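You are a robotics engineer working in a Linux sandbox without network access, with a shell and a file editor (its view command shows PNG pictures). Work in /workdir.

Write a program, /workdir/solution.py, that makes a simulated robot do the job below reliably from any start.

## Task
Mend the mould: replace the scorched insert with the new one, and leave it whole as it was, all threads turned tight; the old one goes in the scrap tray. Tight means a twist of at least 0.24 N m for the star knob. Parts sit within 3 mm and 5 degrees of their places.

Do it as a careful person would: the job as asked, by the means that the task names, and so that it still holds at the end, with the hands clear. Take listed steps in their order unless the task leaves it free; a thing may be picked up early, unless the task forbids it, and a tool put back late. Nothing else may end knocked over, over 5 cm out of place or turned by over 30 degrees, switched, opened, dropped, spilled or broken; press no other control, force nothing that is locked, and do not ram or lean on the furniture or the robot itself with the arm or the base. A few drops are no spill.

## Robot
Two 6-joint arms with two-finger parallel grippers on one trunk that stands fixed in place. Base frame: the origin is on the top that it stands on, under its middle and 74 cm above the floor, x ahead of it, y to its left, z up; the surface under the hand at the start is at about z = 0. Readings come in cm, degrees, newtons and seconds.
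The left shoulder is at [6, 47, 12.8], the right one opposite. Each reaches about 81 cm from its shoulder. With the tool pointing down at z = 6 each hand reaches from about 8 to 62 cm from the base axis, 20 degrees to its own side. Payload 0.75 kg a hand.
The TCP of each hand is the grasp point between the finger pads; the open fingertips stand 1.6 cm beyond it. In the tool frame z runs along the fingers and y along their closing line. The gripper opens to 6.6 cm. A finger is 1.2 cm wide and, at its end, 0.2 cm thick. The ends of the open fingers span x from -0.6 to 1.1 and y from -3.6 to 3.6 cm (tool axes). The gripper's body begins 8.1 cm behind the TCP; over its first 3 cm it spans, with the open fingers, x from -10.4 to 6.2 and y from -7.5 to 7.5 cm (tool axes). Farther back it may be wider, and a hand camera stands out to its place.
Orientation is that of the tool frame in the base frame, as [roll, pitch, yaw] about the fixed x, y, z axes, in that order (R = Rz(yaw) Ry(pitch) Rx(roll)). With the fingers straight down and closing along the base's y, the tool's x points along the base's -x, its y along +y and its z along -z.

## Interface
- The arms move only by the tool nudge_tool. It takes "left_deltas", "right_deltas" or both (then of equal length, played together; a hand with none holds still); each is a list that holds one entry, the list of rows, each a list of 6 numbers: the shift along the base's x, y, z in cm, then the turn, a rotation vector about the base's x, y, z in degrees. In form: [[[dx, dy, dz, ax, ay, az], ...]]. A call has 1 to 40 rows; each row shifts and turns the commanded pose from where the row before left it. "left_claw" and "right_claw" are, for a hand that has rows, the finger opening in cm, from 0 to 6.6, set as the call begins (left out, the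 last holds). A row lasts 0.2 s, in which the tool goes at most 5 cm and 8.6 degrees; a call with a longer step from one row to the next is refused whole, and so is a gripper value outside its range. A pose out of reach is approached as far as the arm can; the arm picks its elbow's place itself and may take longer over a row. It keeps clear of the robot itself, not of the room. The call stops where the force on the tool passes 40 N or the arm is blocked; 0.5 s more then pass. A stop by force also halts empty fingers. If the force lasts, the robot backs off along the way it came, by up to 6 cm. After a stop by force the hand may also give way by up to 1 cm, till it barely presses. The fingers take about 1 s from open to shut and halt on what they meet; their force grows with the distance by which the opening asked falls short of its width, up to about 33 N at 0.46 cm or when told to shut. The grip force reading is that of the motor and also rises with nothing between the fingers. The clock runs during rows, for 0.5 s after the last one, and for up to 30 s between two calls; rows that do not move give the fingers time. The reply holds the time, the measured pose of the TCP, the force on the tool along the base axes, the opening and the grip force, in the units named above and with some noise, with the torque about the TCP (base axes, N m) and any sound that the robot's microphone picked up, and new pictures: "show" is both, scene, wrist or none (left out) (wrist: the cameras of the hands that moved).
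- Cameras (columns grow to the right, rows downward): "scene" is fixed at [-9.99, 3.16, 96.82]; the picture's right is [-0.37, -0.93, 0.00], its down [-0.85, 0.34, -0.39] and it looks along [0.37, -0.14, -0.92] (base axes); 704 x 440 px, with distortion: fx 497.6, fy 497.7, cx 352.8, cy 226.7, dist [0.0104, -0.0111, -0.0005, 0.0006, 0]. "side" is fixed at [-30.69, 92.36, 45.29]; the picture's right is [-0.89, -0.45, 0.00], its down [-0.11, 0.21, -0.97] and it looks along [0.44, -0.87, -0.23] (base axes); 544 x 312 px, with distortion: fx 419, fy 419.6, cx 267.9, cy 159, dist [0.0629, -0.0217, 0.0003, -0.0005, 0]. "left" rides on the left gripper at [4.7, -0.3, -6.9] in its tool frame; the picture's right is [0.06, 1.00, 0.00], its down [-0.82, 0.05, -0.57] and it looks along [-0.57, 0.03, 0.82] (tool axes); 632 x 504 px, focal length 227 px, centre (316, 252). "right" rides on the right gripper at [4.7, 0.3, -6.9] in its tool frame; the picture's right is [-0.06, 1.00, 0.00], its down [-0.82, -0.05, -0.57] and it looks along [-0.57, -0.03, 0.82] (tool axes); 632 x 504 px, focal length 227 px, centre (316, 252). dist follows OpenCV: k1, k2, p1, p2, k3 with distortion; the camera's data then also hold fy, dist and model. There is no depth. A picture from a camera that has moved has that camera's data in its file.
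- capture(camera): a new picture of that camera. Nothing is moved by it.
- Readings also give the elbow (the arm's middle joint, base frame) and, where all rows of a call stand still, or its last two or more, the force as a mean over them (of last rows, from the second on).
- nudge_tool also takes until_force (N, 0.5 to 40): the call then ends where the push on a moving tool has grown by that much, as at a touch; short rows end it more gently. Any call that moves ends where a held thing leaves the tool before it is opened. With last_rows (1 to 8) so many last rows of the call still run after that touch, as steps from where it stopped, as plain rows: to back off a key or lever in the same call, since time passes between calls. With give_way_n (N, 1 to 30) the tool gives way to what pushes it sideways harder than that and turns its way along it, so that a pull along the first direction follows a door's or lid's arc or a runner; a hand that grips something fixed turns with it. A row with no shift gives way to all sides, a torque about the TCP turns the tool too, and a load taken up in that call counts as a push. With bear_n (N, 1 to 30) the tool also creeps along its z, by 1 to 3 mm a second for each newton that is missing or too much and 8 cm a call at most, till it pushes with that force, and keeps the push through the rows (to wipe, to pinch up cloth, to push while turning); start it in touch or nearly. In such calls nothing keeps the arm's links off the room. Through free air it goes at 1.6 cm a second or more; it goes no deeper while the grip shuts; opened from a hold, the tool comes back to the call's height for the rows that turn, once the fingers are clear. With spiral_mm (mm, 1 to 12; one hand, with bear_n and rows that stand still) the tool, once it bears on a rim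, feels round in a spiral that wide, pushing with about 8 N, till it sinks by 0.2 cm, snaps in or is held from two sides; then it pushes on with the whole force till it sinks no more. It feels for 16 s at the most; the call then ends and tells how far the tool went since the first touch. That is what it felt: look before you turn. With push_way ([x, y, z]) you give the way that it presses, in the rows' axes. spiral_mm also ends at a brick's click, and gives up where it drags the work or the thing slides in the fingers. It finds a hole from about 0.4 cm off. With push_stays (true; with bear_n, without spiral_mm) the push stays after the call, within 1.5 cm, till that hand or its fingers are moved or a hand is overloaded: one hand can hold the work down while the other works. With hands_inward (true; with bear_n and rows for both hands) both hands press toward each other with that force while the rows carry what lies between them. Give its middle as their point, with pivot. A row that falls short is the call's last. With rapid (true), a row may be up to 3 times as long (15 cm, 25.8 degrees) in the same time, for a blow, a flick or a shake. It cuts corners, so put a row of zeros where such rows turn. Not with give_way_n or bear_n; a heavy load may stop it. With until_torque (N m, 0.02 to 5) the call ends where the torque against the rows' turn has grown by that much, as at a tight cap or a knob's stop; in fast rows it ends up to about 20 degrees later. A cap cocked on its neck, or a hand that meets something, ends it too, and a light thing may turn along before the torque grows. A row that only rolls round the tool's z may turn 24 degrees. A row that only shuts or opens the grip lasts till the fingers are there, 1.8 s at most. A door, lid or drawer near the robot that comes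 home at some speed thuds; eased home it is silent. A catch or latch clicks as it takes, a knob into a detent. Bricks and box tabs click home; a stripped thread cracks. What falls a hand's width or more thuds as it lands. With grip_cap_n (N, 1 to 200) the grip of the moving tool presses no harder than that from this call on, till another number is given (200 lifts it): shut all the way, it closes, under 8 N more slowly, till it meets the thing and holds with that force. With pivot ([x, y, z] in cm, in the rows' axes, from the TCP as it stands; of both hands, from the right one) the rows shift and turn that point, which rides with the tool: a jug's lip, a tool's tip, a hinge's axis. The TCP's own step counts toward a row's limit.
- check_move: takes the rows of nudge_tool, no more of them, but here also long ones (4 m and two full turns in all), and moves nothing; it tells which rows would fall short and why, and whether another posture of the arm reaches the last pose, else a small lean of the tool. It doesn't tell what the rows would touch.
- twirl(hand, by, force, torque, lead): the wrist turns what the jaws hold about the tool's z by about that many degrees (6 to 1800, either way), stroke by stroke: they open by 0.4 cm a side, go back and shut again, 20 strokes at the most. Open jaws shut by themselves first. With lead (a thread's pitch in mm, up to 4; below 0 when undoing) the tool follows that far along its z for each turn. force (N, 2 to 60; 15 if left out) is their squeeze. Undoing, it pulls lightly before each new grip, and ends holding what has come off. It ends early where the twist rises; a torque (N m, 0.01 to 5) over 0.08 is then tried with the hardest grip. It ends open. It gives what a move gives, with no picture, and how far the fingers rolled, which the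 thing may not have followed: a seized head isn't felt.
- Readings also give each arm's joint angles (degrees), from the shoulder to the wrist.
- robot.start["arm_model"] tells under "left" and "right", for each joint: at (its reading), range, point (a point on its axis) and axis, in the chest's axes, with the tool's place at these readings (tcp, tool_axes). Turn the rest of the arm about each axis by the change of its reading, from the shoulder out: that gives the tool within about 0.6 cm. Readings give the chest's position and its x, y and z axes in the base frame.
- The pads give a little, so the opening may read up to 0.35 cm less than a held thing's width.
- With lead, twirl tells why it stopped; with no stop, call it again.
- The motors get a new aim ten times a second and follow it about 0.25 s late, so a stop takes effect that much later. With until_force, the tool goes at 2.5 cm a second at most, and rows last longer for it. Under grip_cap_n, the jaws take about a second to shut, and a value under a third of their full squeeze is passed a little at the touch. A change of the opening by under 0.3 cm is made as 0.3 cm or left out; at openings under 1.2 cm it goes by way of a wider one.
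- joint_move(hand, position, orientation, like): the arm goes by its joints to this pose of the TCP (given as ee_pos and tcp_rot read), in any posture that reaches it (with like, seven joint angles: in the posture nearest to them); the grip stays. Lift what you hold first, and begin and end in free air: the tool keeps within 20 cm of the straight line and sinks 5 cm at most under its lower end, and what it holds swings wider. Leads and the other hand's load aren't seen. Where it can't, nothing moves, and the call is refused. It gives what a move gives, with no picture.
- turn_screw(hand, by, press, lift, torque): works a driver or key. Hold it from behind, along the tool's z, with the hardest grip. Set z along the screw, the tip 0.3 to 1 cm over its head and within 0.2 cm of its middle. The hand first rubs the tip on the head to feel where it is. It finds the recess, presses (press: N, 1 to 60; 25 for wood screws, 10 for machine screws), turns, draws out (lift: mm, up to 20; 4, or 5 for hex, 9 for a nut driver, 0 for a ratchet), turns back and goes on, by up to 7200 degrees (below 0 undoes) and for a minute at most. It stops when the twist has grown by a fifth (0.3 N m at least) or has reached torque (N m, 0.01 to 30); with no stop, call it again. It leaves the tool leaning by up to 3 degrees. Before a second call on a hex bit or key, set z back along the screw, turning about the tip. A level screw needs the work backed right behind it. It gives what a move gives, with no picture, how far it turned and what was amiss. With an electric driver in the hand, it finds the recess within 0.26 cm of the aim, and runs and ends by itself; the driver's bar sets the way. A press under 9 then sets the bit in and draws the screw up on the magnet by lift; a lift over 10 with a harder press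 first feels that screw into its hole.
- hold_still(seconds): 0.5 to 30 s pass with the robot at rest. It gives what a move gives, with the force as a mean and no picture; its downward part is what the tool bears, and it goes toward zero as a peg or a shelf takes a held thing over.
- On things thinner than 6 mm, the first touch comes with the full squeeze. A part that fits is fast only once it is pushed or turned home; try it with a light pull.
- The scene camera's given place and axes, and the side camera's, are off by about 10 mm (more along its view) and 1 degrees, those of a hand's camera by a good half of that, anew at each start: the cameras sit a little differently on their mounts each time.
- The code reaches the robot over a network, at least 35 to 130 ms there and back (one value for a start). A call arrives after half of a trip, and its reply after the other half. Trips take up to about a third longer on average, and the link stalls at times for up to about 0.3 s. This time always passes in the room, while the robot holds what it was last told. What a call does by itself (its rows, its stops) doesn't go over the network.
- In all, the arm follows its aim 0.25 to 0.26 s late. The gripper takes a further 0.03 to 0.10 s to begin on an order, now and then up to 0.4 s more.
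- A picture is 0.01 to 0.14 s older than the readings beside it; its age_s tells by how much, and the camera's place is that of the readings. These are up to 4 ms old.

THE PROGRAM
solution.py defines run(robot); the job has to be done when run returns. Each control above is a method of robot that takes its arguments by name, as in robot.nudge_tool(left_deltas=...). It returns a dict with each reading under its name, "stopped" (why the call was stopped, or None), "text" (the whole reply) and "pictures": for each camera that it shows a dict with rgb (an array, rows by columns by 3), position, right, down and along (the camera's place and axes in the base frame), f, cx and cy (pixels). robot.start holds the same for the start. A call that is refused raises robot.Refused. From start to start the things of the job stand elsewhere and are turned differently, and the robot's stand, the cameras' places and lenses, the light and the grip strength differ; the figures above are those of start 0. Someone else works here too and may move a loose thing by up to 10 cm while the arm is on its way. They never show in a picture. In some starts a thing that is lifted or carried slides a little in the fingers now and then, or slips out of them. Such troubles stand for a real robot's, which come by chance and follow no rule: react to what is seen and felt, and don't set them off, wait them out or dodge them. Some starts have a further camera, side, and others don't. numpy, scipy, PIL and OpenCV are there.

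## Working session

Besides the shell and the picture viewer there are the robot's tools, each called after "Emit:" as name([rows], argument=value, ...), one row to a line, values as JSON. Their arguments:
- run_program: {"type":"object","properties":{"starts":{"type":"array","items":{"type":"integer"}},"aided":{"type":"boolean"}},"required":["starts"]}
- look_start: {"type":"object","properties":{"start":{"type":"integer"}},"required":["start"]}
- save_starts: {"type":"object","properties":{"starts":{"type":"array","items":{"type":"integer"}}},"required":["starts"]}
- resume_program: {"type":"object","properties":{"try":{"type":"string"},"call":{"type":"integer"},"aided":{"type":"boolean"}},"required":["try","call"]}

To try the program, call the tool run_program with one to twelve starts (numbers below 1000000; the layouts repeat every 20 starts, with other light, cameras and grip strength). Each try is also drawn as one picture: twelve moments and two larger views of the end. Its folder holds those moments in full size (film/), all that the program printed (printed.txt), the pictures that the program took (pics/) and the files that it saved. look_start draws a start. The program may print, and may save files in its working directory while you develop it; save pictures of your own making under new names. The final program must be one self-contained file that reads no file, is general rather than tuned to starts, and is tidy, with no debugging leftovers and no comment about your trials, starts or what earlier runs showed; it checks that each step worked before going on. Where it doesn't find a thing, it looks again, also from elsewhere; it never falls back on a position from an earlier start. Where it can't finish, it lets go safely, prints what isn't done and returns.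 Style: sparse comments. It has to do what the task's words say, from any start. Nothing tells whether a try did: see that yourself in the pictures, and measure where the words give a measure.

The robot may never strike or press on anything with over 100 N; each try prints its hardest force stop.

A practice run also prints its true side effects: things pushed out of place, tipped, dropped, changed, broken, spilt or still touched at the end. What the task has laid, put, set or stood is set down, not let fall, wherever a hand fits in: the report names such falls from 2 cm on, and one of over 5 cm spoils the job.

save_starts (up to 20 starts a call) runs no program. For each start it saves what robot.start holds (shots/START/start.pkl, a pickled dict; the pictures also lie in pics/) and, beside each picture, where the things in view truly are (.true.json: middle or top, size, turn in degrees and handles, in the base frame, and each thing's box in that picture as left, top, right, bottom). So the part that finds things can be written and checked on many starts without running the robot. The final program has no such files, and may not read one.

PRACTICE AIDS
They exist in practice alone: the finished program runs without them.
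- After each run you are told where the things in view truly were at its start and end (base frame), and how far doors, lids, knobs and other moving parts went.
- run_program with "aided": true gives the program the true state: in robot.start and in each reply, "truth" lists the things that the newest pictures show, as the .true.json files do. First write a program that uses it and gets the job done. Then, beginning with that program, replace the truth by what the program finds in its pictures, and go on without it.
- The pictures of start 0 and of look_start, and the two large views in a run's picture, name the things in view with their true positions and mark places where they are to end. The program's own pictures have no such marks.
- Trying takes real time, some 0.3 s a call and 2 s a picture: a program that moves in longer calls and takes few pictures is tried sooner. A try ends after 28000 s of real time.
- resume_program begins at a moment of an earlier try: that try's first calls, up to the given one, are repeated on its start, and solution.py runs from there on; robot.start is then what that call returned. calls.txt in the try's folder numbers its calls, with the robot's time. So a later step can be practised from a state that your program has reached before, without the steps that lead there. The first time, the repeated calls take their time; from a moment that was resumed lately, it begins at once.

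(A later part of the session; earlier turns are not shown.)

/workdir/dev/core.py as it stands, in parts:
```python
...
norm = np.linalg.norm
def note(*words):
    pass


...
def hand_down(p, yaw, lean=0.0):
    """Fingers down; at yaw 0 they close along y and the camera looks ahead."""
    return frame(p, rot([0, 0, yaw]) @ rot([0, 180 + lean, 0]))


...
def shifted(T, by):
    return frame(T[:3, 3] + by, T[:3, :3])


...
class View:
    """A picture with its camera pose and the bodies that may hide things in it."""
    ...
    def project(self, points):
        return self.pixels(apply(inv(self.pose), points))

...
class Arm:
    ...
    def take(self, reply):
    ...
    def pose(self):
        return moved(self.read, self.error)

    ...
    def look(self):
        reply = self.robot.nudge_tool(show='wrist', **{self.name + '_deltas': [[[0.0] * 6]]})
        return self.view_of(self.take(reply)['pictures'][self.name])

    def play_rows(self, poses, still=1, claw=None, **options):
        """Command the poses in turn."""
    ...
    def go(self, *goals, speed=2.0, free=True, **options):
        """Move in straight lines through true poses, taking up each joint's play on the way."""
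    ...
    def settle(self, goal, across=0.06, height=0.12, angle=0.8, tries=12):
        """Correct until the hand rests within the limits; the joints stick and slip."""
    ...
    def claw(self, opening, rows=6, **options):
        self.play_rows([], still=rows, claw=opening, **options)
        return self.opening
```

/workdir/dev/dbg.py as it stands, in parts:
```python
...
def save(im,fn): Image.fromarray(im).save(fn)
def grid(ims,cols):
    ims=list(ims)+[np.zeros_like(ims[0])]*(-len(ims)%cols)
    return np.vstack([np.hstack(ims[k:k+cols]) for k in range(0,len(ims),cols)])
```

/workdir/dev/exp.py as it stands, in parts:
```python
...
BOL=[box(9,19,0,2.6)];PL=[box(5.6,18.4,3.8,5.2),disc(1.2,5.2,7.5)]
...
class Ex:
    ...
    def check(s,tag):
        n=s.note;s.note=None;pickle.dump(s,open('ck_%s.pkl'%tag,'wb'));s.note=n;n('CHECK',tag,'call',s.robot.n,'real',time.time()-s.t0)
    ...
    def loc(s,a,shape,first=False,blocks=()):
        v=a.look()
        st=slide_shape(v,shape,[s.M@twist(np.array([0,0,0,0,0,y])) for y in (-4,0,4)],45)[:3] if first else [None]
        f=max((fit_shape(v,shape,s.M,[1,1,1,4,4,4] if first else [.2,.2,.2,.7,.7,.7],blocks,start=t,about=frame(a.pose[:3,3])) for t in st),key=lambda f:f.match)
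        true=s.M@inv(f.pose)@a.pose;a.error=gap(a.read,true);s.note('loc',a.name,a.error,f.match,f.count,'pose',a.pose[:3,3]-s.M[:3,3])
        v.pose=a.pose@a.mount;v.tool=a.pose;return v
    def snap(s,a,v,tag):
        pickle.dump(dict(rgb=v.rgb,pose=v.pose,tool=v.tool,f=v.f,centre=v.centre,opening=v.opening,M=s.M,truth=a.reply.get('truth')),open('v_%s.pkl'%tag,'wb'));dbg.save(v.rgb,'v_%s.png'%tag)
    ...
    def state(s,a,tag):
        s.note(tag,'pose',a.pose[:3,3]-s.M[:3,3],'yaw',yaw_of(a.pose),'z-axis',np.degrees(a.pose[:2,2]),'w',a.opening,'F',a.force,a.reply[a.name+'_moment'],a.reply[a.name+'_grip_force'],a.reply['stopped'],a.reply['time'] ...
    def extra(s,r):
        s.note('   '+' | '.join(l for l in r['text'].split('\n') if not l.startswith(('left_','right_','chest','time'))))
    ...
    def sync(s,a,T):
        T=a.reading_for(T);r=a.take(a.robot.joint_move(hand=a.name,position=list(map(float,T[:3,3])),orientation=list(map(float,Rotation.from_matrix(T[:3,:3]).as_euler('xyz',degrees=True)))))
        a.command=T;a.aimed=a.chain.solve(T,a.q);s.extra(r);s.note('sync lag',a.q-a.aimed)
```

View /workdir/m1.png

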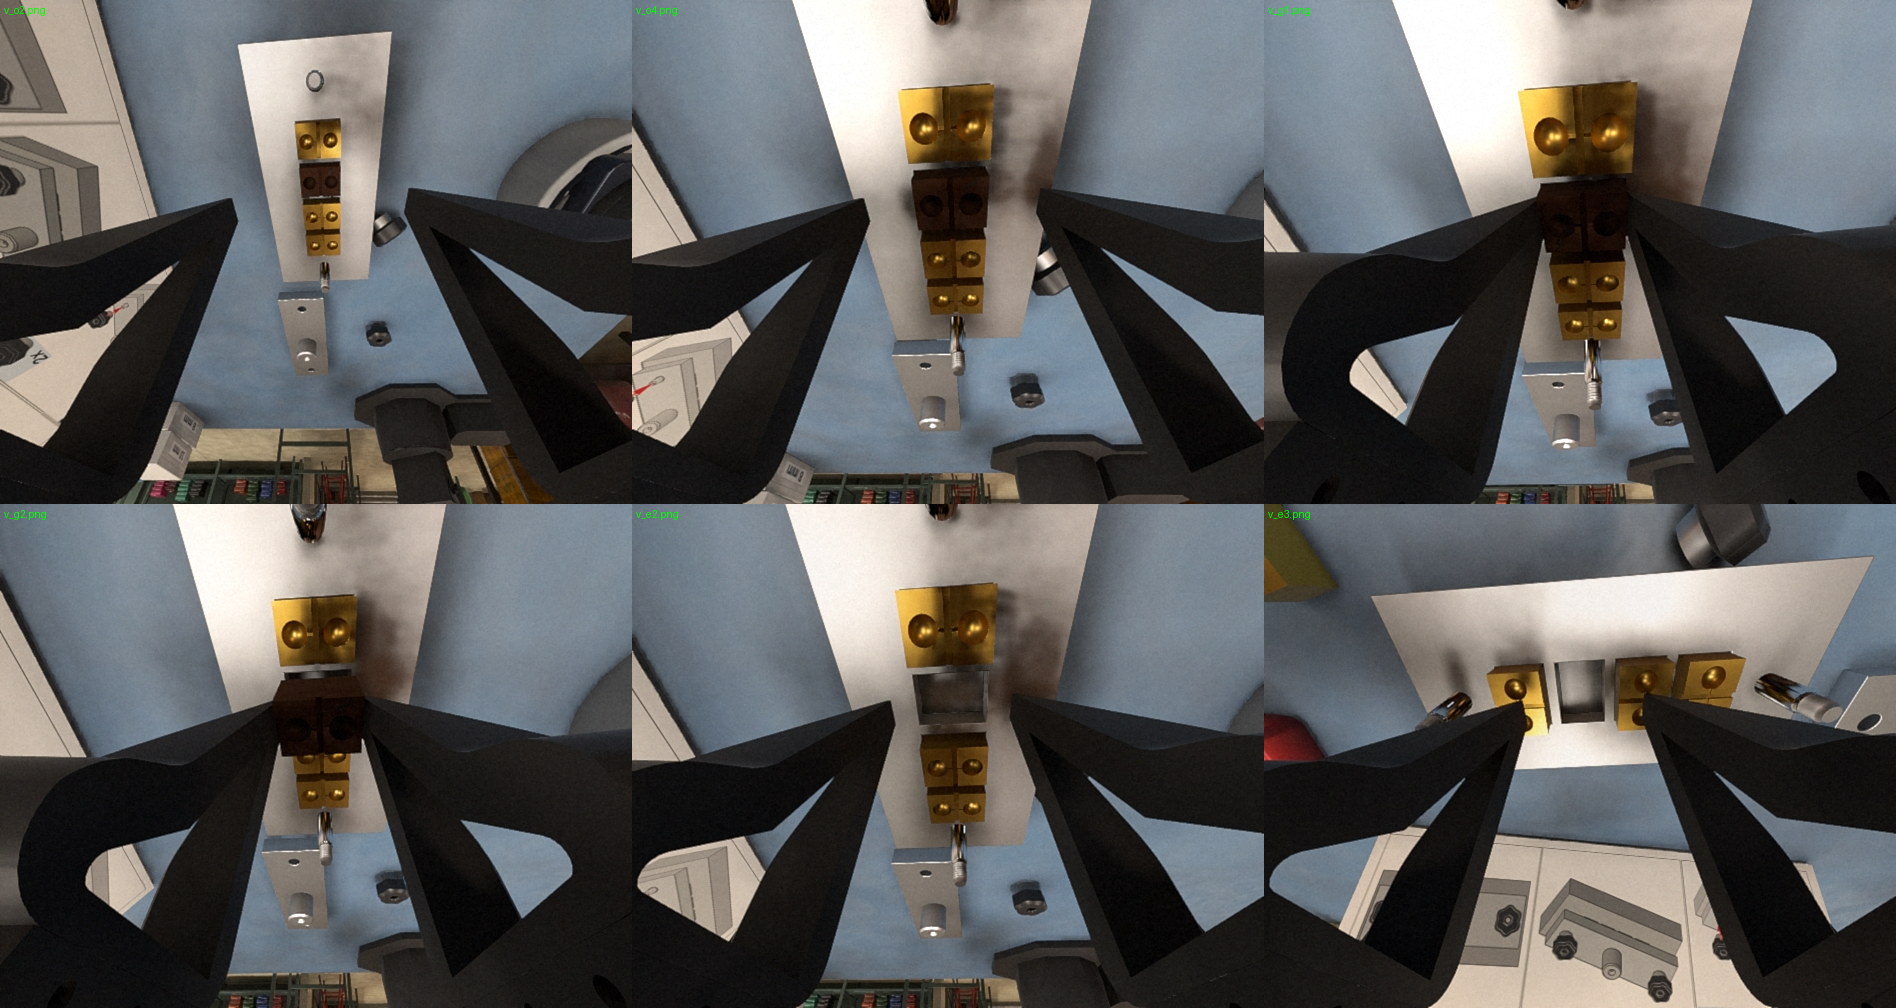

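```bash
cd /workdir; cat > dev/rect.py <<'EOF'
import sys;sys.path.insert(0,'/workdir/dev')
from core import *
import pickle,dbg
def load(fn):
    d=pickle.load(open(fn,'rb'));T=d['pose']
    v=View(dict(rgb=d['rgb'],f=d['f'],cx=d['centre'][0]+.5,cy=d['centre'][1]+.5,right=T[:3,0],down=T[:3,1],along=T[:3,2],position=T[:3,3]));v.d=d;v.tool=d['tool'];v.opening=d['opening'];return v
def rect(v,o,a,b,ha,hb,px=100,gamma=1,tick=0.5):
    A,B=np.meshgrid(np.arange(-ha,ha,1/px),np.arange(-hb,hb,1/px))
    P=np.array(o)+A[...,None]*np.array(a)+B[...,None]*np.array(b)
    uv=v.project(P).astype(np.float32);im=cv2.remap(v.rgb,uv[...,0],uv[...,1],cv2.INTER_CUBIC)
    im=(255*(im/255.)**gamma).astype(np.uint8)
    for x in np.arange(-int(ha/tick),int(ha/tick)+1)*tick:
        for y in np.arange(-int(hb/tick),int(hb/tick)+1)*tick:
            cv2.circle(im,(int(round((x+ha)*px)),int(round((y+hb)*px))),2 if (x or y) else 4,(0,255,0),-1)
    return im
EOF
python3 - <<'EOF'
import sys;sys.path.insert(0,'/workdir/dev')
from rect import *
M=np.array([21,-1,0]);r='runs/010_start0/v_%s.pkl'
ims=[rect(load(r%'e3'),M+[0,-1.4,2.6],[0,1,0],[1,0,0],2.5,2.5,gamma=.7),rect(load(r%'e2'),M+[0,-1.4,2.6],[0,1,0],[1,0,0],2.5,2.5,gamma=.7),
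rect(load(r%'o4'),M+[0,-4.2,3.8],[0,1,0],[1,0,0],2.5,2.5,gamma=.7)]
v=load(r%'e3');e=v.pose[:3,3]-(M+[0,7.4,0]);e[2]=0;e/=norm(e)
ims.append(rect(v,M+[0,7.4,4.4],[-e[1],e[0],0],[0,0,-1],2.5,2.5,gamma=.7))
ims.append(rect(load(r%'o4'),M+[0,7.4,4.4],[1,0,0],[0,0,-1],2.5,2.5,gamma=.7))
ims.append(rect(load('runs/009_start0/v_pl9.pkl'),M+[0,7.4,5.2],[0,1,0],[1,0,0],2.5,2.5,gamma=.7))
dbg.save(dbg.grid(ims,3),'m1.png')
EOF
```

```text
(no output)
```

View /workdir/m1.png

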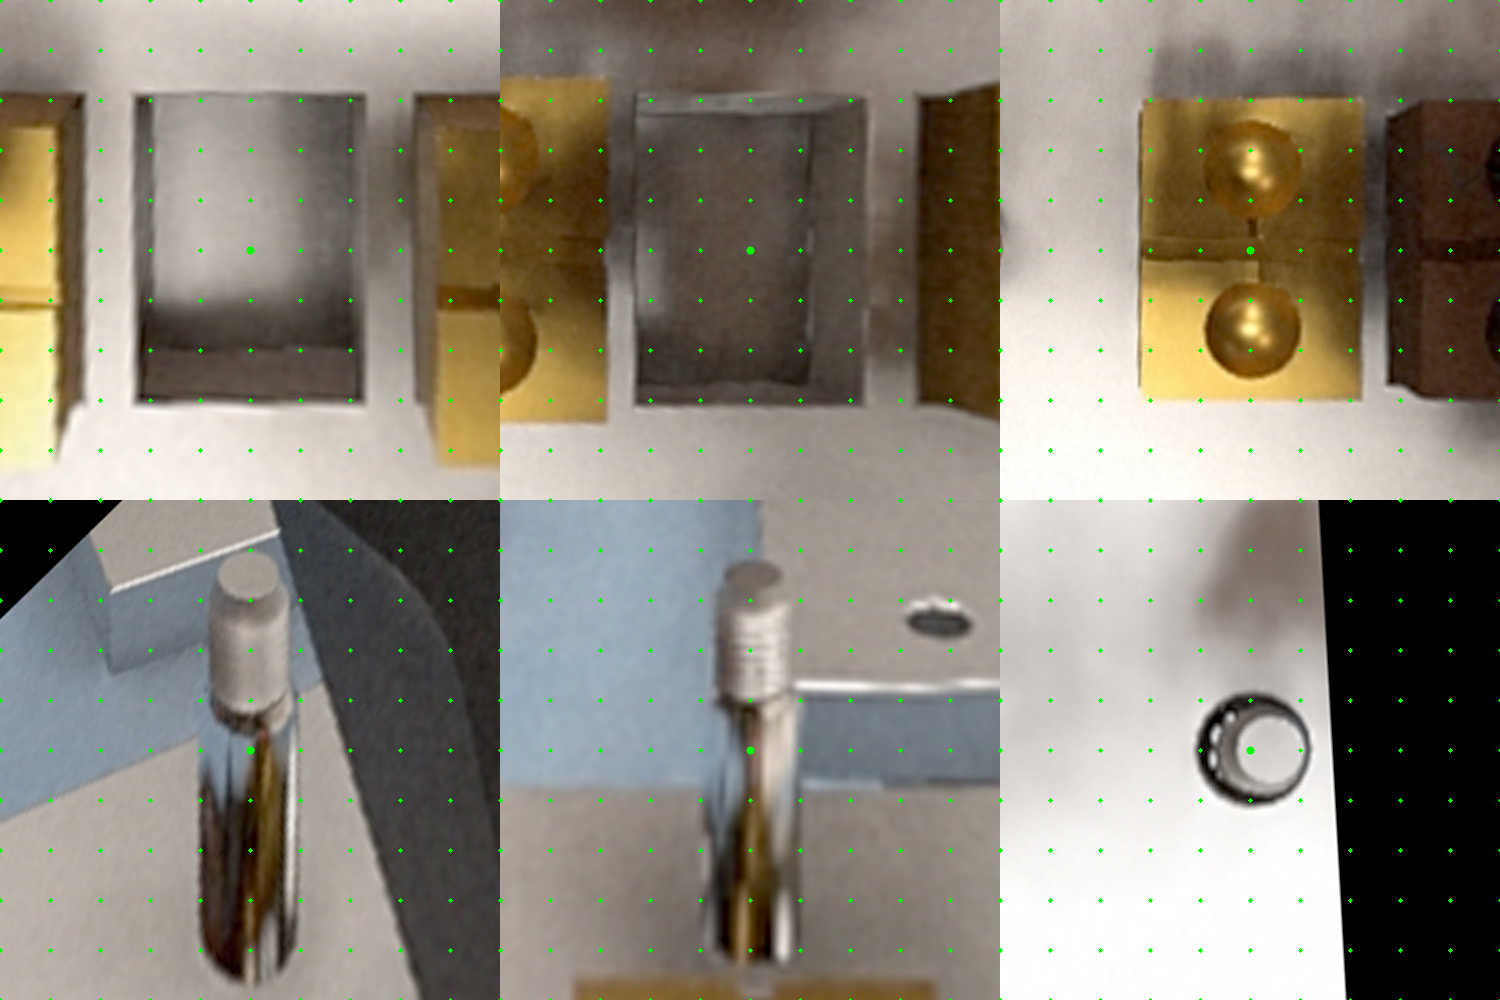

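```bash
cd /workdir; python3 -c "
from PIL import Image
i=Image.open('runs/010_start0/v_leaf.png').rotate(180);i.resize((948,756),Image.BICUBIC).save('m2.png')"
```

```text
(no output)
```

View /workdir/m2.png

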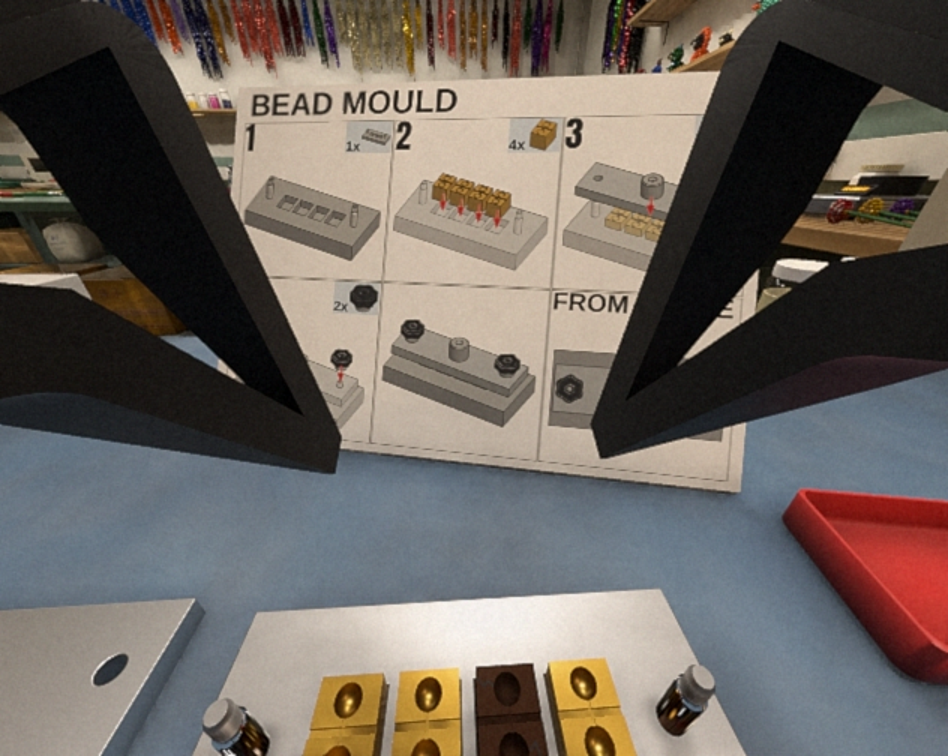

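```bash
cd /workdir; cat >> dev/exp.py <<'EOF'
def lower(E,a,goal,step=.25,push=3.5,tag='low'):
    base=None
    for i in range(30):
        z=a.pose[2,3]
        if z<goal[2,3]+.03: return False
        saved=a.lag_up.copy(),a.lag_down.copy()
        a.go(shifted(goal,[0,0,z-step-goal[2,3]]),still=2);E.state(a,tag+' %.2f'%(a.command[2,3]-a.read[2,3]))
        f=a.force[2]
        if base is not None and f>base+push and z-a.pose[2,3]<step*.7:
            a.lag_up,a.lag_down=saved;return True
        if z-a.pose[2,3]>step*.6 or base is None: base=f if base is None else max(f,(f+base)/2)
Ex.lower=lower
EOF
cat > solution.py <<'EOF'
import sys;sys.path.insert(0,'/workdir/dev')
from exp import *
def run(robot):
    E=Ex.load(robot,'/workdir/runs/010_start0/ck_empty.pkl');M=E.M[:3,3]
    a=E.R;p=np.array([14.7,-15,0])
    def ins():
        for t in a.reply['truth']:
            if t['name']=='insert' and abs(t['centre'][1]-a.pose[1,3])<1.3: E.note('   T',t['centre'],t['yaw'],t['tilt'])
    a.go(hand_down(p+[0,0,9],101));E.snap(a,E.loc(a,BOL),'n0')
    a.settle(hand_down(p+[0,0,5],101));E.snap(a,E.loc(a,BOL),'n1')
    a.settle(hand_down(p+[0,0,2.95],101));E.snap(a,a.look(),'n2')
    a.claw(0,rows=1,grip_cap_n=25);E.state(a,'grip');E.snap(a,a.look(),'n3')
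    a.go(hand_down(p+[0,0,11],101),hand_down(M+[0,-1.4,11],90));E.snap(a,E.loc(a,BOL),'n4');ins()
    E.check('held')
    for k,off in enumerate([(0,0),(.15,0),(0,.15),(-.2,-.2),(0,0)]):
        g=M+[off[0],-1.4+off[1],0]
        a.settle(hand_down(g+[0,0,7.2],90));E.snap(a,E.loc(a,BOL),'i%da'%k);ins()
        hit=E.lower(a,hand_down(g+[0,0,4.2],90));E.snap(a,E.loc(a,BOL),'i%db'%k);ins()
        if a.pose[2,3]>4.6:
            r=a.take(E.robot.nudge_tool(right_deltas=[[[0.]*6]*2],bear_n=10,spiral_mm=4));E.extra(r);E.state(a,'spiral');E.snap(a,E.loc(a,BOL),'i%dc'%k);ins()
            a.command=a.read;a.aimed=a.q
        if k==4: break
        for j in range(12):
            a.play_rows([shifted(a.command,[0,0,.5])],still=1);E.state(a,'out')
            if a.pose[2,3]>7: break
        E.sync(a,hand_down(M+[0,-1.4,8.5],90));a.lag_up,a.lag_down=-a.play/2,a.play/2
    a.claw(4.6);E.state(a,'open');a.play_rows([shifted(a.command,[0,0,7])]);E.sync(a,hand_down(M+[0,-1.4,11],90));a.lag_up,a.lag_down=-a.play/2,a.play/2
    E.snap(a,E.loc(a,BOL),'done');ins();a.go(hand_down([18,-30,18],0))
    E.check('seated')
EOF
```

```text
(no output)
```

Emit:
resume_program(try="010_start0", call=307, aided=true)

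```text
start 0: the program ran to its end; ended at 715 s after 153 calls; force stops 0; side effects: none; picture: runs/011_start0/film.png
truly, at the start (base frame, cm): insert middle [14.7, -15.0, 1.2], turned 101.0 degrees; mould top plate middle [21.0, -1.0, 5.6], turned -90.0 degrees; star knob middle [21.0, 6.4, 6.3], turned -90.0 degrees; star knob middle [21.0, -8.4, 6.3], turned -90.0 degrees; scrap tray top [25.6, -27.3, 0.4], turned -100.0 degrees; leaflet middle [46.4, -2.2, 13.3], turned -102.0 degrees; mould bolster middle [21.0, -1.0, 3.1], turned -90.0 degrees; stock jar middle [56.8, -44.0, 5.5], turned 130.0 degrees; stock jar middle [58.0, -54.0, 5.5], turned 90.0 degrees; scrap tray middle [25.6, -27.3, 1.4], turned -100.0 degrees
truly, at the end (base frame, cm): insert middle [20.9, 3.0, 2.6], turned -90.0 degrees; insert middle [20.9, 0.2, 2.6], turned -90.0 degrees; insert middle [21.0, -2.6, 2.6], turned 90.0 degrees; insert middle [20.9, -5.5, 2.6], turned -90.0 degrees; mould top plate middle [24.1, 21.7, 1.8], turned -90.0 degrees; star knob middle [14.1, 20.1, 1.2], turned 82.0 degrees; star knob middle [15.0, 3.1, 1.4], turned 52.0 degrees; scorched insert middle [25.8, -27.0, 1.6], turned -90.0 degrees; scrap tray top [25.6, -27.3, 0.4], turned -100.0 degrees; scrap tray middle [25.6, -27.3, 1.4], turned -100.0 degrees; mould bolster middle [20.9, -1.2, 3.1], turned -90.0 degrees; leaflet middle [46.4, -2.2, 13.3], turned -102.0 degrees; stock jar middle [56.8, -44.0, 5.5], turned 130.0 degrees; stock box middle [56.5, 49.6, 7.5], turned -92.0 degrees
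```

```bash
cd /workdir; cat runs/011_start0/log.txt | cut -c1-150 | sed 's/ None / /'
```

```text
loc right [ 0.02 -0.35  0.25 -0.22  1.14  1.53] 0.51 115 pose [ -6.29 -13.86   9.45]
settle right [-0.01 -0.14 -4.45 -0.33  0.18 -0.22]
settle right [ 0.05  0.1  -0.26 -0.52  0.15  0.18]
settle right [ 0.    0.25  0.21  0.65 -0.14  0.16]
settle right [-0.04 -0.08  0.1   0.02 -0.05 -0.13]
settle right [ 0.07  0.09  0.16  0.33 -0.1  -0.13]
settle right [-0.02  0.05  0.08  0.24 -0.11  0.27]
loc right [-0.01 -0.39  0.26 -0.27  0.99  1.3 ] 0.43 167 pose [ -6.29 -14.05   4.97]
settle right [-0.01  0.05 -2.02  0.18  0.11  0.5 ]
settle right [ 0.01 -0.05 -0.07 -0.14  0.15  0.2 ]
grip pose [ -6.32 -14.05   2.88] yaw 100.80 z-axis [0.15 0.14] w 2.96 F [-0.09 -0.43  3.06] [0.22, -0.06, -0.04] 22.40 517.20
loc right [ 0.02 -0.33  0.25 -0.    1.05  1.65] 0.57 88 pose [-0.04 -1.28 10.43]
   T [21.0, -2.4, 8.8] 91.00 1
CHECK held call 321 real 15.97
settle right [ 0.04 -0.12 -3.23  0.51 -0.25 -0.66]
settle right [-0.02  0.   -0.24 -0.28 -0.05  0.26]
settle right [-0.04 -0.06 -0.1  -0.58  0.05 -0.04]
settle right [ 0.    0.06  0.16  0.32  0.25 -0.05]
settle right [-0.11  0.04  0.03  0.21  0.05 -0.15]
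settle right [-0.02 -0.03  0.08 -0.09  0.15 -0.15]
loc right [ 0.06 -0.32  0.22 -0.04  1.12  1.68] 0.53 77 pose [ 0.05 -1.37  7.1 ]
   T [21.1, -2.4, 5.5] 90.00 0
low 0.33 pose [-0.15 -1.35  6.7 ] yaw 89.87 z-axis [-0.12  0.34] w 2.96 F [0.65 1.17 0.82] [0.13, -0.01, 0.02] 22.50 530.50
low 0.57 pose [-0.05 -1.41  6.45] yaw 89.78 z-axis [-0.22 -0.16] w 2.96 F [-3.28 -8.1  -2.08] [0.21, -0.02, -0.09] 22.60 531.70
low 0.20 pose [-0.01 -1.35  6.25] yaw 90.17 z-axis [-0.12  0.15] w 2.96 F [0.37 1.67 1.62] [-0.13, 0.08, -0.01] 22.30 532.90
low 0.09 pose [ 0.11 -1.46  6.11] yaw 90.28 z-axis [ 0.18 -0.15] w 2.96 F [0.82 1.49 1.73] [-0.12, 0.09, -0.04] 22.60 534.10
low 0.25 pose [-0.   -1.47  5.7 ] yaw 89.87 z-axis [-0.02  0.14] w 2.96 F [0.7  0.72 0.85] [-0.12, 0.0, 0.02] 22.10 535.40
low 0.53 pose [ 0.08 -1.26  5.4 ] yaw 89.87 z-axis [-0.02  0.04] w 2.96 F [-2.87 -8.44 -1.73] [0.12, -0.01, 0.0] 22.10 536.60
low 1.24 pose [ 0.09 -1.22  5.39] yaw 90.17 z-axis [0.18 0.35] w 2.96 F [3.26 8.81 2.42] [-0.08, 0.05, -0.01] 22.70 537.80
low 0.31 pose [-0.01 -1.37  5.21] yaw 89.77 z-axis [0.18 0.14] w 2.96 F [1.94 4.39 1.42] [-0.08, 0.08, -0.03] 22.30 539.00
low 0.14 pose [ 0.02 -1.36  4.94] yaw 89.87 z-axis [-0.02  0.34] w 2.96 F [0.41 1.71 1.55] [0.21, 0.01, -0.05] 21.80 540.20
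low 0.03 pose [ 0.02 -1.36  4.89] yaw 89.97 z-axis [-0.12  0.35] w 2.96 F [0.23 1.23 2.17] [-0.03, 0.02, -0.07] 22.80 541.50
low -0.01 pose [-0.02 -1.33  4.69] yaw 90.17 z-axis [0.18 0.15] w 2.96 F [0.61 1.71 2.25] [-0.02, 0.13, -0.11] 22.60 542.70
low 0.01 pose [-0.02 -1.34  4.24] yaw 89.78 z-axis [-0.02 -0.06] w 2.96 F [-0.09  3.16  1.95] [-0.08, 0.05, -0.01] 22.10 543.90
low -0.24 pose [-0.02 -1.35  4.24] yaw 89.78 z-axis [-0.02 -0.06] w 2.96 F [-0.56  4.66 11.17] [-0.19, -0.1, -0.2] 22.50 545.20
loc right [ 0.05 -0.3   0.22 -0.09  1.12  1.63] 0.52 65 pose [-0.02 -1.33  4.24]
   T [21.0, -2.4, 2.7] 90.00 0
out pose [-0.03 -1.33  4.24] yaw 89.83 z-axis [-0.02 -0.11] w 2.96 F [1.  8.4 4.5] [-0.02, -0.06, -0.14] 22.60 547.30
out pose [-0.03 -1.34  4.25] yaw 89.83 z-axis [-0.02 -0.11] w 2.96 F [ 0.1  3.7 -6.5] [0.46, -0.2, -0.12] 22.20 548.30
out pose [-0.05 -1.4   4.42] yaw 90.13 z-axis [-0.22 -0.5 ] w 2.96 F [-0.9  4.7 -7.2] [0.5, -0.16, -0.07] 23.20 549.30
out pose [-0.07 -1.55  4.51] yaw 90.14 z-axis [-0.42 -1.  ] w 2.96 F [ 0.7  6.5 -8.1] [0.55, -0.18, -0.05] 22.60 550.30
out pose [-0.05 -1.57  4.89] yaw 90.24 z-axis [-0.51 -1.5 ] w 2.96 F [ 0.3  4.5 -7. ] [0.44, -0.15, -0.02] 22.80 551.30
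out pose [-0.06 -1.56  5.08] yaw 90.24 z-axis [-0.61 -1.7 ] w 2.96 F [ 1.5  6.5 -7.5] [0.42, -0.12, -0.07] 22.90 552.40
out pose [-0.07 -1.88  5.44] yaw 90.34 z-axis [-0.8 -2.7] w 2.96 F [ 0.4  3.4 -4.2] [0.19, 0.0, -0.03] 21.90 553.40
out pose [-0.12 -2.1   5.59] yaw 90.33 z-axis [-1.  -3.2] w 2.96 F [ 0.3  1.  -6.1] [0.22, -0.03, -0.02] 22.50 554.40
out pose [-0.12 -2.14  6.15] yaw 90.33 z-axis [-1.  -3.2] w 2.96 F [-0.9 -0.2 -4.5] [0.16, 0.02, -0.04] 22.80 555.40
out pose [-0.06 -2.08  6.62] yaw 90.23 z-axis [-1.  -3.2] w 2.96 F [-0.1 -0.5 -5.4] [0.15, 0.01, -0.03] 22.30 556.50
out pose [-0.01 -2.03  7.14] yaw 90.23 z-axis [-1.  -3.2] w 2.96 F [-0.1  0.1 -4.1] [0.18, -0.05, 0.01] 22.70 557.50
   
sync lag [-0.15  1.89 -0.29  0.02  0.49 -0.38]
settle right [ 0.1   0.22  0.12  2.   -0.62 -0.25]
settle right [ 0.18  0.25  1.    1.31 -0.32  0.25]
settle right [ 0.1   0.18  0.56  0.8  -0.22 -0.34]
settle right [-0.1  -0.04  0.1   0.   -0.12 -0.12]
settle right [ 0.14  0.01 -0.12 -0.19 -0.02  0.08]
settle right [-0.07  0.2   0.61  0.91 -0.32  0.06]
settle right [ 0.12 -0.06 -0.09 -0.09  0.18  0.08]
settle right [ 0.   -0.02 -0.03 -0.09 -0.02  0.08]
loc right [ 0.09 -0.16  0.24  0.21  1.14  1.62] 0.52 77 pose [ 0.19 -1.24  7.24]
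   T [21.2, -2.4, 5.6] 90.00 3
low 0.36 pose [ 0.19 -1.44  6.77] yaw 90.13 z-axis [ 0.16 -0.2 ] w 2.96 F [0.25 0.95 1.31] [-0.12, 0.05, 0.02] 22.70 567.80
low 0.30 pose [ 0.19 -1.39  6.55] yaw 90.22 z-axis [0.16 0.  ] w 2.96 F [0.67 1.23 1.76] [-0.17, 0.08, -0.03] 22.70 569.00
low 0.30 pose [ 0.08 -1.37  6.3 ] yaw 90.02 z-axis [-0.14 -0.  ] w 2.96 F [0.65 1.76 2.09] [-0.22, -0.02, 0.01] 21.90 570.20
low 0.31 pose [ 0.15 -1.44  6.04] yaw 89.93 z-axis [-0.14 -0.1 ] w 2.96 F [0.34 1.48 1.62] [-0.17, -0.03, 0.01] 22.80 571.50
low 0.36 pose [ 0.19 -1.39  5.73] yaw 89.92 z-axis [-0.04  0.19] w 2.96 F [0.81 1.52 1.53] [-0.15, 0.09, -0.02] 22.30 572.70
low 0.33 pose [ 0.15 -1.4   5.47] yaw 89.92 z-axis [-0.04  0.29] w 2.96 F [0.68 1.3  1.71] [-0.14, 0.11, 0.0] 22.70 573.90
low 0.38 pose [ 0.18 -1.33  5.44] yaw 89.92 z-axis [-0.04  0.19] w 2.96 F [-2.83 -9.27  2.06] [0.08, -0.02, 0.02] 22.80 575.10
low -0.16 pose [ 0.17 -1.3   5.43] yaw 89.92 z-axis [0.46 0.09] w 2.96 F [-0.04 -0.55 10.64] [-0.3, -0.09, -0.07] 22.60 576.40
loc right [ 0.11 -0.14  0.24  0.02  1.15  1.57] 0.54 70 pose [ 0.18 -1.28  5.43]
   T [21.2, -2.5, 3.8] 90.00 2
   right joints allow a turn about the tool's z of: [190.0, -150.0] | the right tool went since the first touch: [-0.17, -0.14, -1.17] | stopped in ro
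spiral pose [ 0.02 -1.43  4.27] yaw 90.68 z-axis [-0.15 -0.38] w 2.96 F [-2.87 -3.3   9.38] [-0.12, 0.03, -0.01] 22.20 stopped in row 2 (right hand): 
loc right [ 0.1  -0.1   0.22 -0.01  1.19  1.5 ] 0.53 66 pose [ 0.01 -1.39  4.25]
   T [21.0, -2.6, 2.7] 90.00 1
out pose [ 0.   -1.39  4.26] yaw 90.60 z-axis [-0.18 -0.42] w 2.96 F [-1.   1.1 -3.3] [0.27, -0.1, 0.01] 23.10 589.60
out pose [-0.04 -1.37  4.43] yaw 90.61 z-axis [-0.18 -0.62] w 2.96 F [ 0.5  3.9 -6.6] [0.35, -0.11, -0.06] 23.10 590.60
out pose [-0.05 -1.37  4.62] yaw 90.61 z-axis [-0.28 -0.82] w 2.96 F [ 2.   5.4 -8.1] [0.41, -0.11, -0.04] 22.60 591.90
out pose [-0.03 -1.37  4.84] yaw 90.61 z-axis [-0.27 -1.12] w 2.96 F [ 1.7  6.4 -8.9] [0.42, -0.17, -0.02] 22.00 592.90
out pose [-0.04 -1.38  5.25] yaw 90.52 z-axis [-0.37 -1.42] w 2.96 F [ 2.5  4.5 -8.1] [0.4, -0.14, -0.03] 22.00 593.90
out pose [-0.11 -1.66  5.7 ] yaw 90.52 z-axis [-0.57 -2.12] w 2.96 F [-0.5  0.5 -5.9] [0.15, -0.05, -0.04] 22.60 594.90
out pose [-0.1  -1.66  6.11] yaw 90.52 z-axis [-0.57 -2.12] w 2.96 F [ 0.4  0.8 -4.5] [0.19, -0.01, -0.04] 22.10 595.90
out pose [-0.1  -1.66  6.63] yaw 90.52 z-axis [-0.57 -2.12] w 2.96 F [-0.6 -0.4 -5.5] [0.16, -0.03, -0.03] 22.60 597.00
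out pose [-0.06 -1.63  7.1 ] yaw 90.52 z-axis [-0.57 -2.02] w 2.96 F [ 0.5  1.9 -4.8] [0.18, -0.01, -0.01] 22.40 598.00
   
sync lag [ 0.01  1.92  0.18 -0.09 -0.1  -0.04]
settle right [ 0.06  0.38  0.36  1.93 -0.48 -0.13]
settle right [ 0.07  0.2   0.76  0.93 -0.39 -0.01]
settle right [ 0.06  0.2   0.75  0.93 -0.28 -0.11]
settle right [-0.02  0.1   0.2   0.34  0.11  0.4 ]
settle right [ 0.02  0.01 -0.05  0.02  0.01 -0.2 ]
loc right [ 0.11 -0.07  0.22 -0.02  1.1   1.59] 0.53 76 pose [-0.   -1.21  7.31]
   T [21.0, -2.5, 5.8] 90.00 2
low 0.30 pose [-0.09 -1.35  6.31] yaw 90.00 z-axis [-0.4  -0.83] w 2.96 F [0.29 1.66 1.83] [-0.15, 0.07, -0.03] 22.40 605.30
low 2.19 pose [ 0.07 -1.23  6.07] yaw 89.80 z-axis [ 0.   -0.14] w 2.96 F [ 2.12  7.41 -2.53] [0.08, 0.04, -0.03] 22.70 606.50
low 1.83 pose [ 0.03 -1.31  5.85] yaw 90.00 z-axis [ 0.1  -0.13] w 2.96 F [ 3.27  8.42 -1.27] [-0.13, 0.11, -0.06] 22.10 607.70
low 0.39 pose [-0.06 -1.26  5.36] yaw 90.29 z-axis [-0.2  -0.03] w 2.96 F [-0.33 -0.61  0.74] [-0.03, 0.03, -0.02] 21.90 608.90
low 0.25 pose [ 0.02 -1.33  5.21] yaw 90.20 z-axis [-0.2  -0.13] w 2.96 F [ 0.46 -0.1   8.86] [-0.25, 0.25, 0.09] 22.30 610.20
loc right [ 0.09 -0.06  0.2  -0.01  1.16  1.56] 0.55 69 pose [ 0.02 -1.35  5.13]
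   T [21.0, -2.6, 3.6] 90.00 2
   right joints allow a turn about the tool's z of: [190.0, -160.0] | the right tool went since the first touch: [-0.08, 0.03, 0.01]
spiral pose [-0.07 -1.3   4.25] yaw 90.16 z-axis [0.64 0.08] w 2.92 F [ 3.2  -0.99  9.29] [-0.45, 0.26, -0.05] 21.40 629.10
loc right [ 0.12 -0.06  0.2  -0.1   1.18  1.54] 0.53 65 pose [-0.05 -1.3   4.26]
   T [20.9, -2.6, 2.7] 90.00 1
out pose [-0.05 -1.3   4.26] yaw 90.13 z-axis [0.62 0.09] w 2.92 F [ 5.8 -1.2  3.8] [-0.21, -0.02, -0.08] 23.00 631.20
out pose [-0.05 -1.3   4.26] yaw 90.14 z-axis [ 0.62 -0.01] w 2.96 F [ 5.3 -3.2 -4. ] [0.18, -0.23, -0.09] 23.00 632.20
out pose [-0.04 -1.33  4.41] yaw 90.15 z-axis [ 0.52 -0.31] w 2.96 F [ 6.3 -2.  -7.4] [0.32, -0.27, -0.07] 22.40 633.20
out pose [-0.05 -1.32  4.66] yaw 90.15 z-axis [ 0.42 -0.51] w 2.96 F [ 6.3  0.2 -7.4] [0.33, -0.3, -0.04] 22.40 634.30
out pose [-0.06 -1.34  4.86] yaw 90.26 z-axis [ 0.42 -0.81] w 2.96 F [ 6.6  2.2 -8.3] [0.34, -0.28, -0.08] 22.80 635.30
out pose [-0.09 -1.32  5.1 ] yaw 90.26 z-axis [ 0.32 -1.01] w 2.96 F [ 7.   4.1 -9.4] [0.4, -0.3, -0.06] 22.00 636.30
out pose [-1.12 -1.33  5.45] yaw 90.95 z-axis [-0.66 -1.71] w 2.96 F [ 0.1  1.4 -5.3] [0.15, -0.12, 0.04] 22.10 637.40
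out pose [-1.17 -1.41  5.81] yaw 90.95 z-axis [-0.75 -2.01] w 2.96 F [-0.4 -0.6 -5.8] [0.14, -0.14, 0.0] 22.40 638.40
out pose [-1.15 -1.32  6.34] yaw 90.95 z-axis [-0.65 -1.91] w 2.96 F [ 0.5 -0.7 -5.1] [0.13, -0.11, -0.02] 23.00 639.40
out pose [-1.16 -1.39  6.81] yaw 90.95 z-axis [-0.75 -2.01] w 2.96 F [-0.5 -0.4 -5.9] [0.18, -0.09, 0.03] 22.70 640.40
out pose [-1.15 -1.29  7.35] yaw 90.95 z-axis [-0.65 -1.91] w 2.96 F [-0.5 -0.2 -5.3] [0.16, -0.08, 0.0] 22.70 641.50
   
sync lag [ 0.13  1.62 -0.2   0.11  0.3   0.16]
settle right [-0.02 -0.1  -0.07  1.62 -0.58  0.04]
settle right [ 0.04  0.25  0.99  1.52 -0.38  0.04]
settle right [ 0.01  0.04  0.44  0.22 -0.08  0.06]
settle right [ 0.06  0.21  0.27  0.72 -0.28  0.05]
settle right [-0.07 -0.05 -0.08 -0.29  0.22 -0.13]
settle right [ 0.16  0.13  0.7   1.01 -0.38 -0.15]
settle right [-0.13 -0.23 -0.18 -0.78  0.22  0.18]
settle right [ 0.05  0.29  0.27  0.21 -0.08 -0.04]
settle right [ 0.12  0.2   0.13  0.61 -0.18 -0.15]
settle right [0.01 0.03 0.13 0.12 0.22 0.36]
loc right [ 0.14 -0.04  0.22 -0.12  1.2   1.59] 0.53 77 pose [-0.18 -1.59  7.13]
   T [20.8, -2.9, 5.6] 89.00 1
low 0.51 pose [-0.1  -1.57  6.9 ] yaw 90.18 z-axis [0.   0.37] w 2.96 F [0.51 2.71 1.31] [-0.21, -0.02, -0.01] 22.30 653.90
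low 0.63 pose [-0.21 -1.67  6.53] yaw 90.19 z-axis [-0.2  -0.33] w 2.96 F [-1.54 -4.55 -1.02] [0.13, -0.02, 0.02] 22.60 655.20
low 0.50 pose [-0.22 -1.39  6.4 ] yaw 89.68 z-axis [0.11 0.36] w 2.96 F [-0.02 -0.13  1.13] [-0.15, 0.09, -0.06] 22.70 656.40
low 0.45 pose [-0.12 -1.56  6.18] yaw 90.08 z-axis [0.   0.17] w 2.96 F [-0.06  1.23  0.95] [0.05, 0.01, 0.02] 22.40 657.60
low 0.46 pose [-0.24 -1.67  5.92] yaw 90.08 z-axis [0.   0.07] w 2.96 F [0.91 1.97 1.61] [-0.17, 0.09, -0.02] 22.20 658.80
low 0.73 pose [-0.21 -1.56  5.67] yaw 90.09 z-axis [-0.1  -0.13] w 2.96 F [-2.49 -8.11 -1.38] [0.07, 0.03, -0.03] 22.50 660.10
low 0.40 pose [-0.22 -1.5   5.46] yaw 89.58 z-axis [0.   0.06] w 2.96 F [0.68 1.29 1.66] [-0.15, 0.09, 0.0] 22.00 661.30
low 0.16 pose [-0.23 -1.55  5.4 ] yaw 89.98 z-axis [0.   0.17] w 2.96 F [-0.23  1.61  9.49] [-0.31, 0.2, 0.01] 22.60 662.50
loc right [ 0.13 -0.03  0.22 -0.12  1.2   1.65] 0.55 69 pose [-0.24 -1.54  5.4 ]
   T [20.7, -2.9, 3.8] 90.00 1
   right joints allow a turn about the tool's z of: [190.0, -150.0] | the right tool went since the first touch: [0.27, 0.18, -1.14] | stopped in row 
spiral pose [ 0.05 -1.35  4.26] yaw 90.33 z-axis [0.   0.66] w 2.96 F [-1.23  0.47  9.06] [-0.25, 0.19, 0.0] 22.50 stopped in row 2 (right hand): it s
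loc right [ 0.11 -0.02  0.22 -0.15  1.18  1.53] 0.52 65 pose [ 0.03 -1.35  4.26]
   T [21.0, -2.7, 2.8] 90.00 1
out pose [ 0.01 -1.34  4.28] yaw 90.21 z-axis [0.02 0.74] w 2.96 F [-0.2  2.  -3.3] [0.23, -0.03, -0.02] 22.40 676.60
out pose [-0.07 -1.34  4.52] yaw 90.22 z-axis [0.02 0.34] w 2.96 F [ 1.5  0.4 -5.9] [0.31, -0.06, -0.05] 22.60 677.60
out pose [-0.04 -1.32  4.71] yaw 90.13 z-axis [-0.08  0.14] w 2.96 F [ 0.3  3.4 -6.7] [0.34, -0.1, -0.06] 23.10 678.60
out pose [-0.03 -1.33  4.94] yaw 90.13 z-axis [-0.18 -0.06] w 2.96 F [ 1.2  4.3 -7.7] [0.38, -0.11, -0.04] 22.50 679.60
out pose [-0.11 -1.59  5.39] yaw 90.14 z-axis [-0.38 -0.66] w 2.96 F [ 0.7  2.5 -4.7] [0.2, -0.02, -0.01] 22.80 680.70
out pose [-0.13 -1.7   5.67] yaw 90.14 z-axis [-0.47 -1.06] w 2.96 F [-0.6 -0.6 -6.1] [0.2, -0.02, -0.02] 23.00 681.70
out pose [-0.11 -1.65  6.17] yaw 90.14 z-axis [-0.37 -0.96] w 2.96 F [-1.1  0.3 -4.4] [0.16, -0.03, -0.04] 22.40 682.70
out pose [-0.12 -1.64  6.7 ] yaw 90.14 z-axis [-0.47 -1.06] w 2.96 F [ 0.1 -0.2 -5.1] [0.17, -0.04, -0.04] 22.40 683.70
out pose [-0.12 -1.64  7.27] yaw 90.14 z-axis [-0.37 -0.96] w 2.96 F [-0.3  0.2 -5.9] [0.14, -0.04, 0.01] 22.60 684.70
   
sync lag [-0.03  0.95  0.67  0.14 -0.04 -0.2 ]
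settle right [ 0.15  0.38 -0.2   1.46 -0.57 -0.15]
settle right [ 0.04  0.16  0.22  0.36 -0.18 -0.14]
settle right [ 0.01  0.13  0.26  0.27 -0.08  0.27]
settle right [-0.    0.13  0.23  0.27  0.02  0.07]
settle right [ 0.05 -0.08 -0.14  0.16 -0.08 -0.33]
settle right [ 0.07 -0.11  0.07 -0.14  0.02 -0.13]
settle right [-0.04  0.16  0.26  0.27 -0.08  0.27]
settle right [0.08 0.   0.07 0.17 0.02 0.07]
loc right [ 0.13 -0.03  0.23 -0.08  1.14  1.6 ] 0.52 76 pose [-0.06 -1.39  7.17]
   T [20.9, -2.7, 5.7] 90.00 1
low 0.44 pose [ 0.04 -1.48  5.83] yaw 90.02 z-axis [-0.24 -1.09] w 2.96 F [0.03 1.12 1.58] [-0.14, 0.05, -0.02] 22.60 695.30
low 1.73 pose [ 0.04 -1.44  5.34] yaw 90.01 z-axis [-0.14 -0.29] w 2.96 F [2.42 7.51 0.42] [-0.22, 0.0, 0.02] 22.40 696.50
low 1.28 pose [-0.02 -1.3   5.2 ] yaw 90.00 z-axis [-0.04  0.11] w 2.96 F [ 1.62  4.72 -0.55] [-0.11, 0.09, 0.01] 22.70 697.80
low 0.49 pose [-0.01 -1.37  4.93] yaw 90.10 z-axis [0.06 0.31] w 2.96 F [1.06 3.46 1.32] [-0.03, 0.04, 0.0] 22.50 699.00
low 0.39 pose [-0.02 -1.37  4.84] yaw 90.10 z-axis [0.06 0.31] w 2.96 F [0.24 1.16 1.78] [-0.1, 0.05, 0.02] 22.90 700.20
low 0.50 pose [-0.04 -1.34  4.52] yaw 90.10 z-axis [-0.04 -0.09] w 2.96 F [-2.13 -3.84  0.08] [0.18, -0.06, 0.07] 23.00 701.40
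low 0.23 pose [-0.03 -1.35  4.26] yaw 90.10 z-axis [-0.04  0.11] w 2.96 F [0.32 3.62 2.21] [-0.1, 0.01, 0.04] 22.60 702.60
low -0.03 pose [-0.03 -1.36  4.25] yaw 90.10 z-axis [-0.04  0.11] w 2.96 F [ 1.01  6.64 12.71] [-0.32, 0.09, 0.06] 22.60 703.90
loc right [ 0.15 -0.01  0.23 -0.14  1.15  1.54] 0.53 65 pose [-0.01 -1.34  4.25]
   T [20.9, -2.7, 2.7] 90.00 1
open pose [ 0.32 -1.35  4.29] yaw 89.93 z-axis [0.36 0.34] w 4.64 F [2.74 4.7  2.61] [-0.08, 0.05, 0.04] 0.00 707.80
   
sync lag [-0.17  1.81  0.53 -0.05  0.1   0.01]
loc right [ 0.12 -0.03  0.22 -0.11  1.16  1.65] 0.52 124 pose [ 0.   -1.81  9.28]
   T [21.0, -2.6, 2.6] 90.00 0
CHECK seated call 460 real 194.28
```

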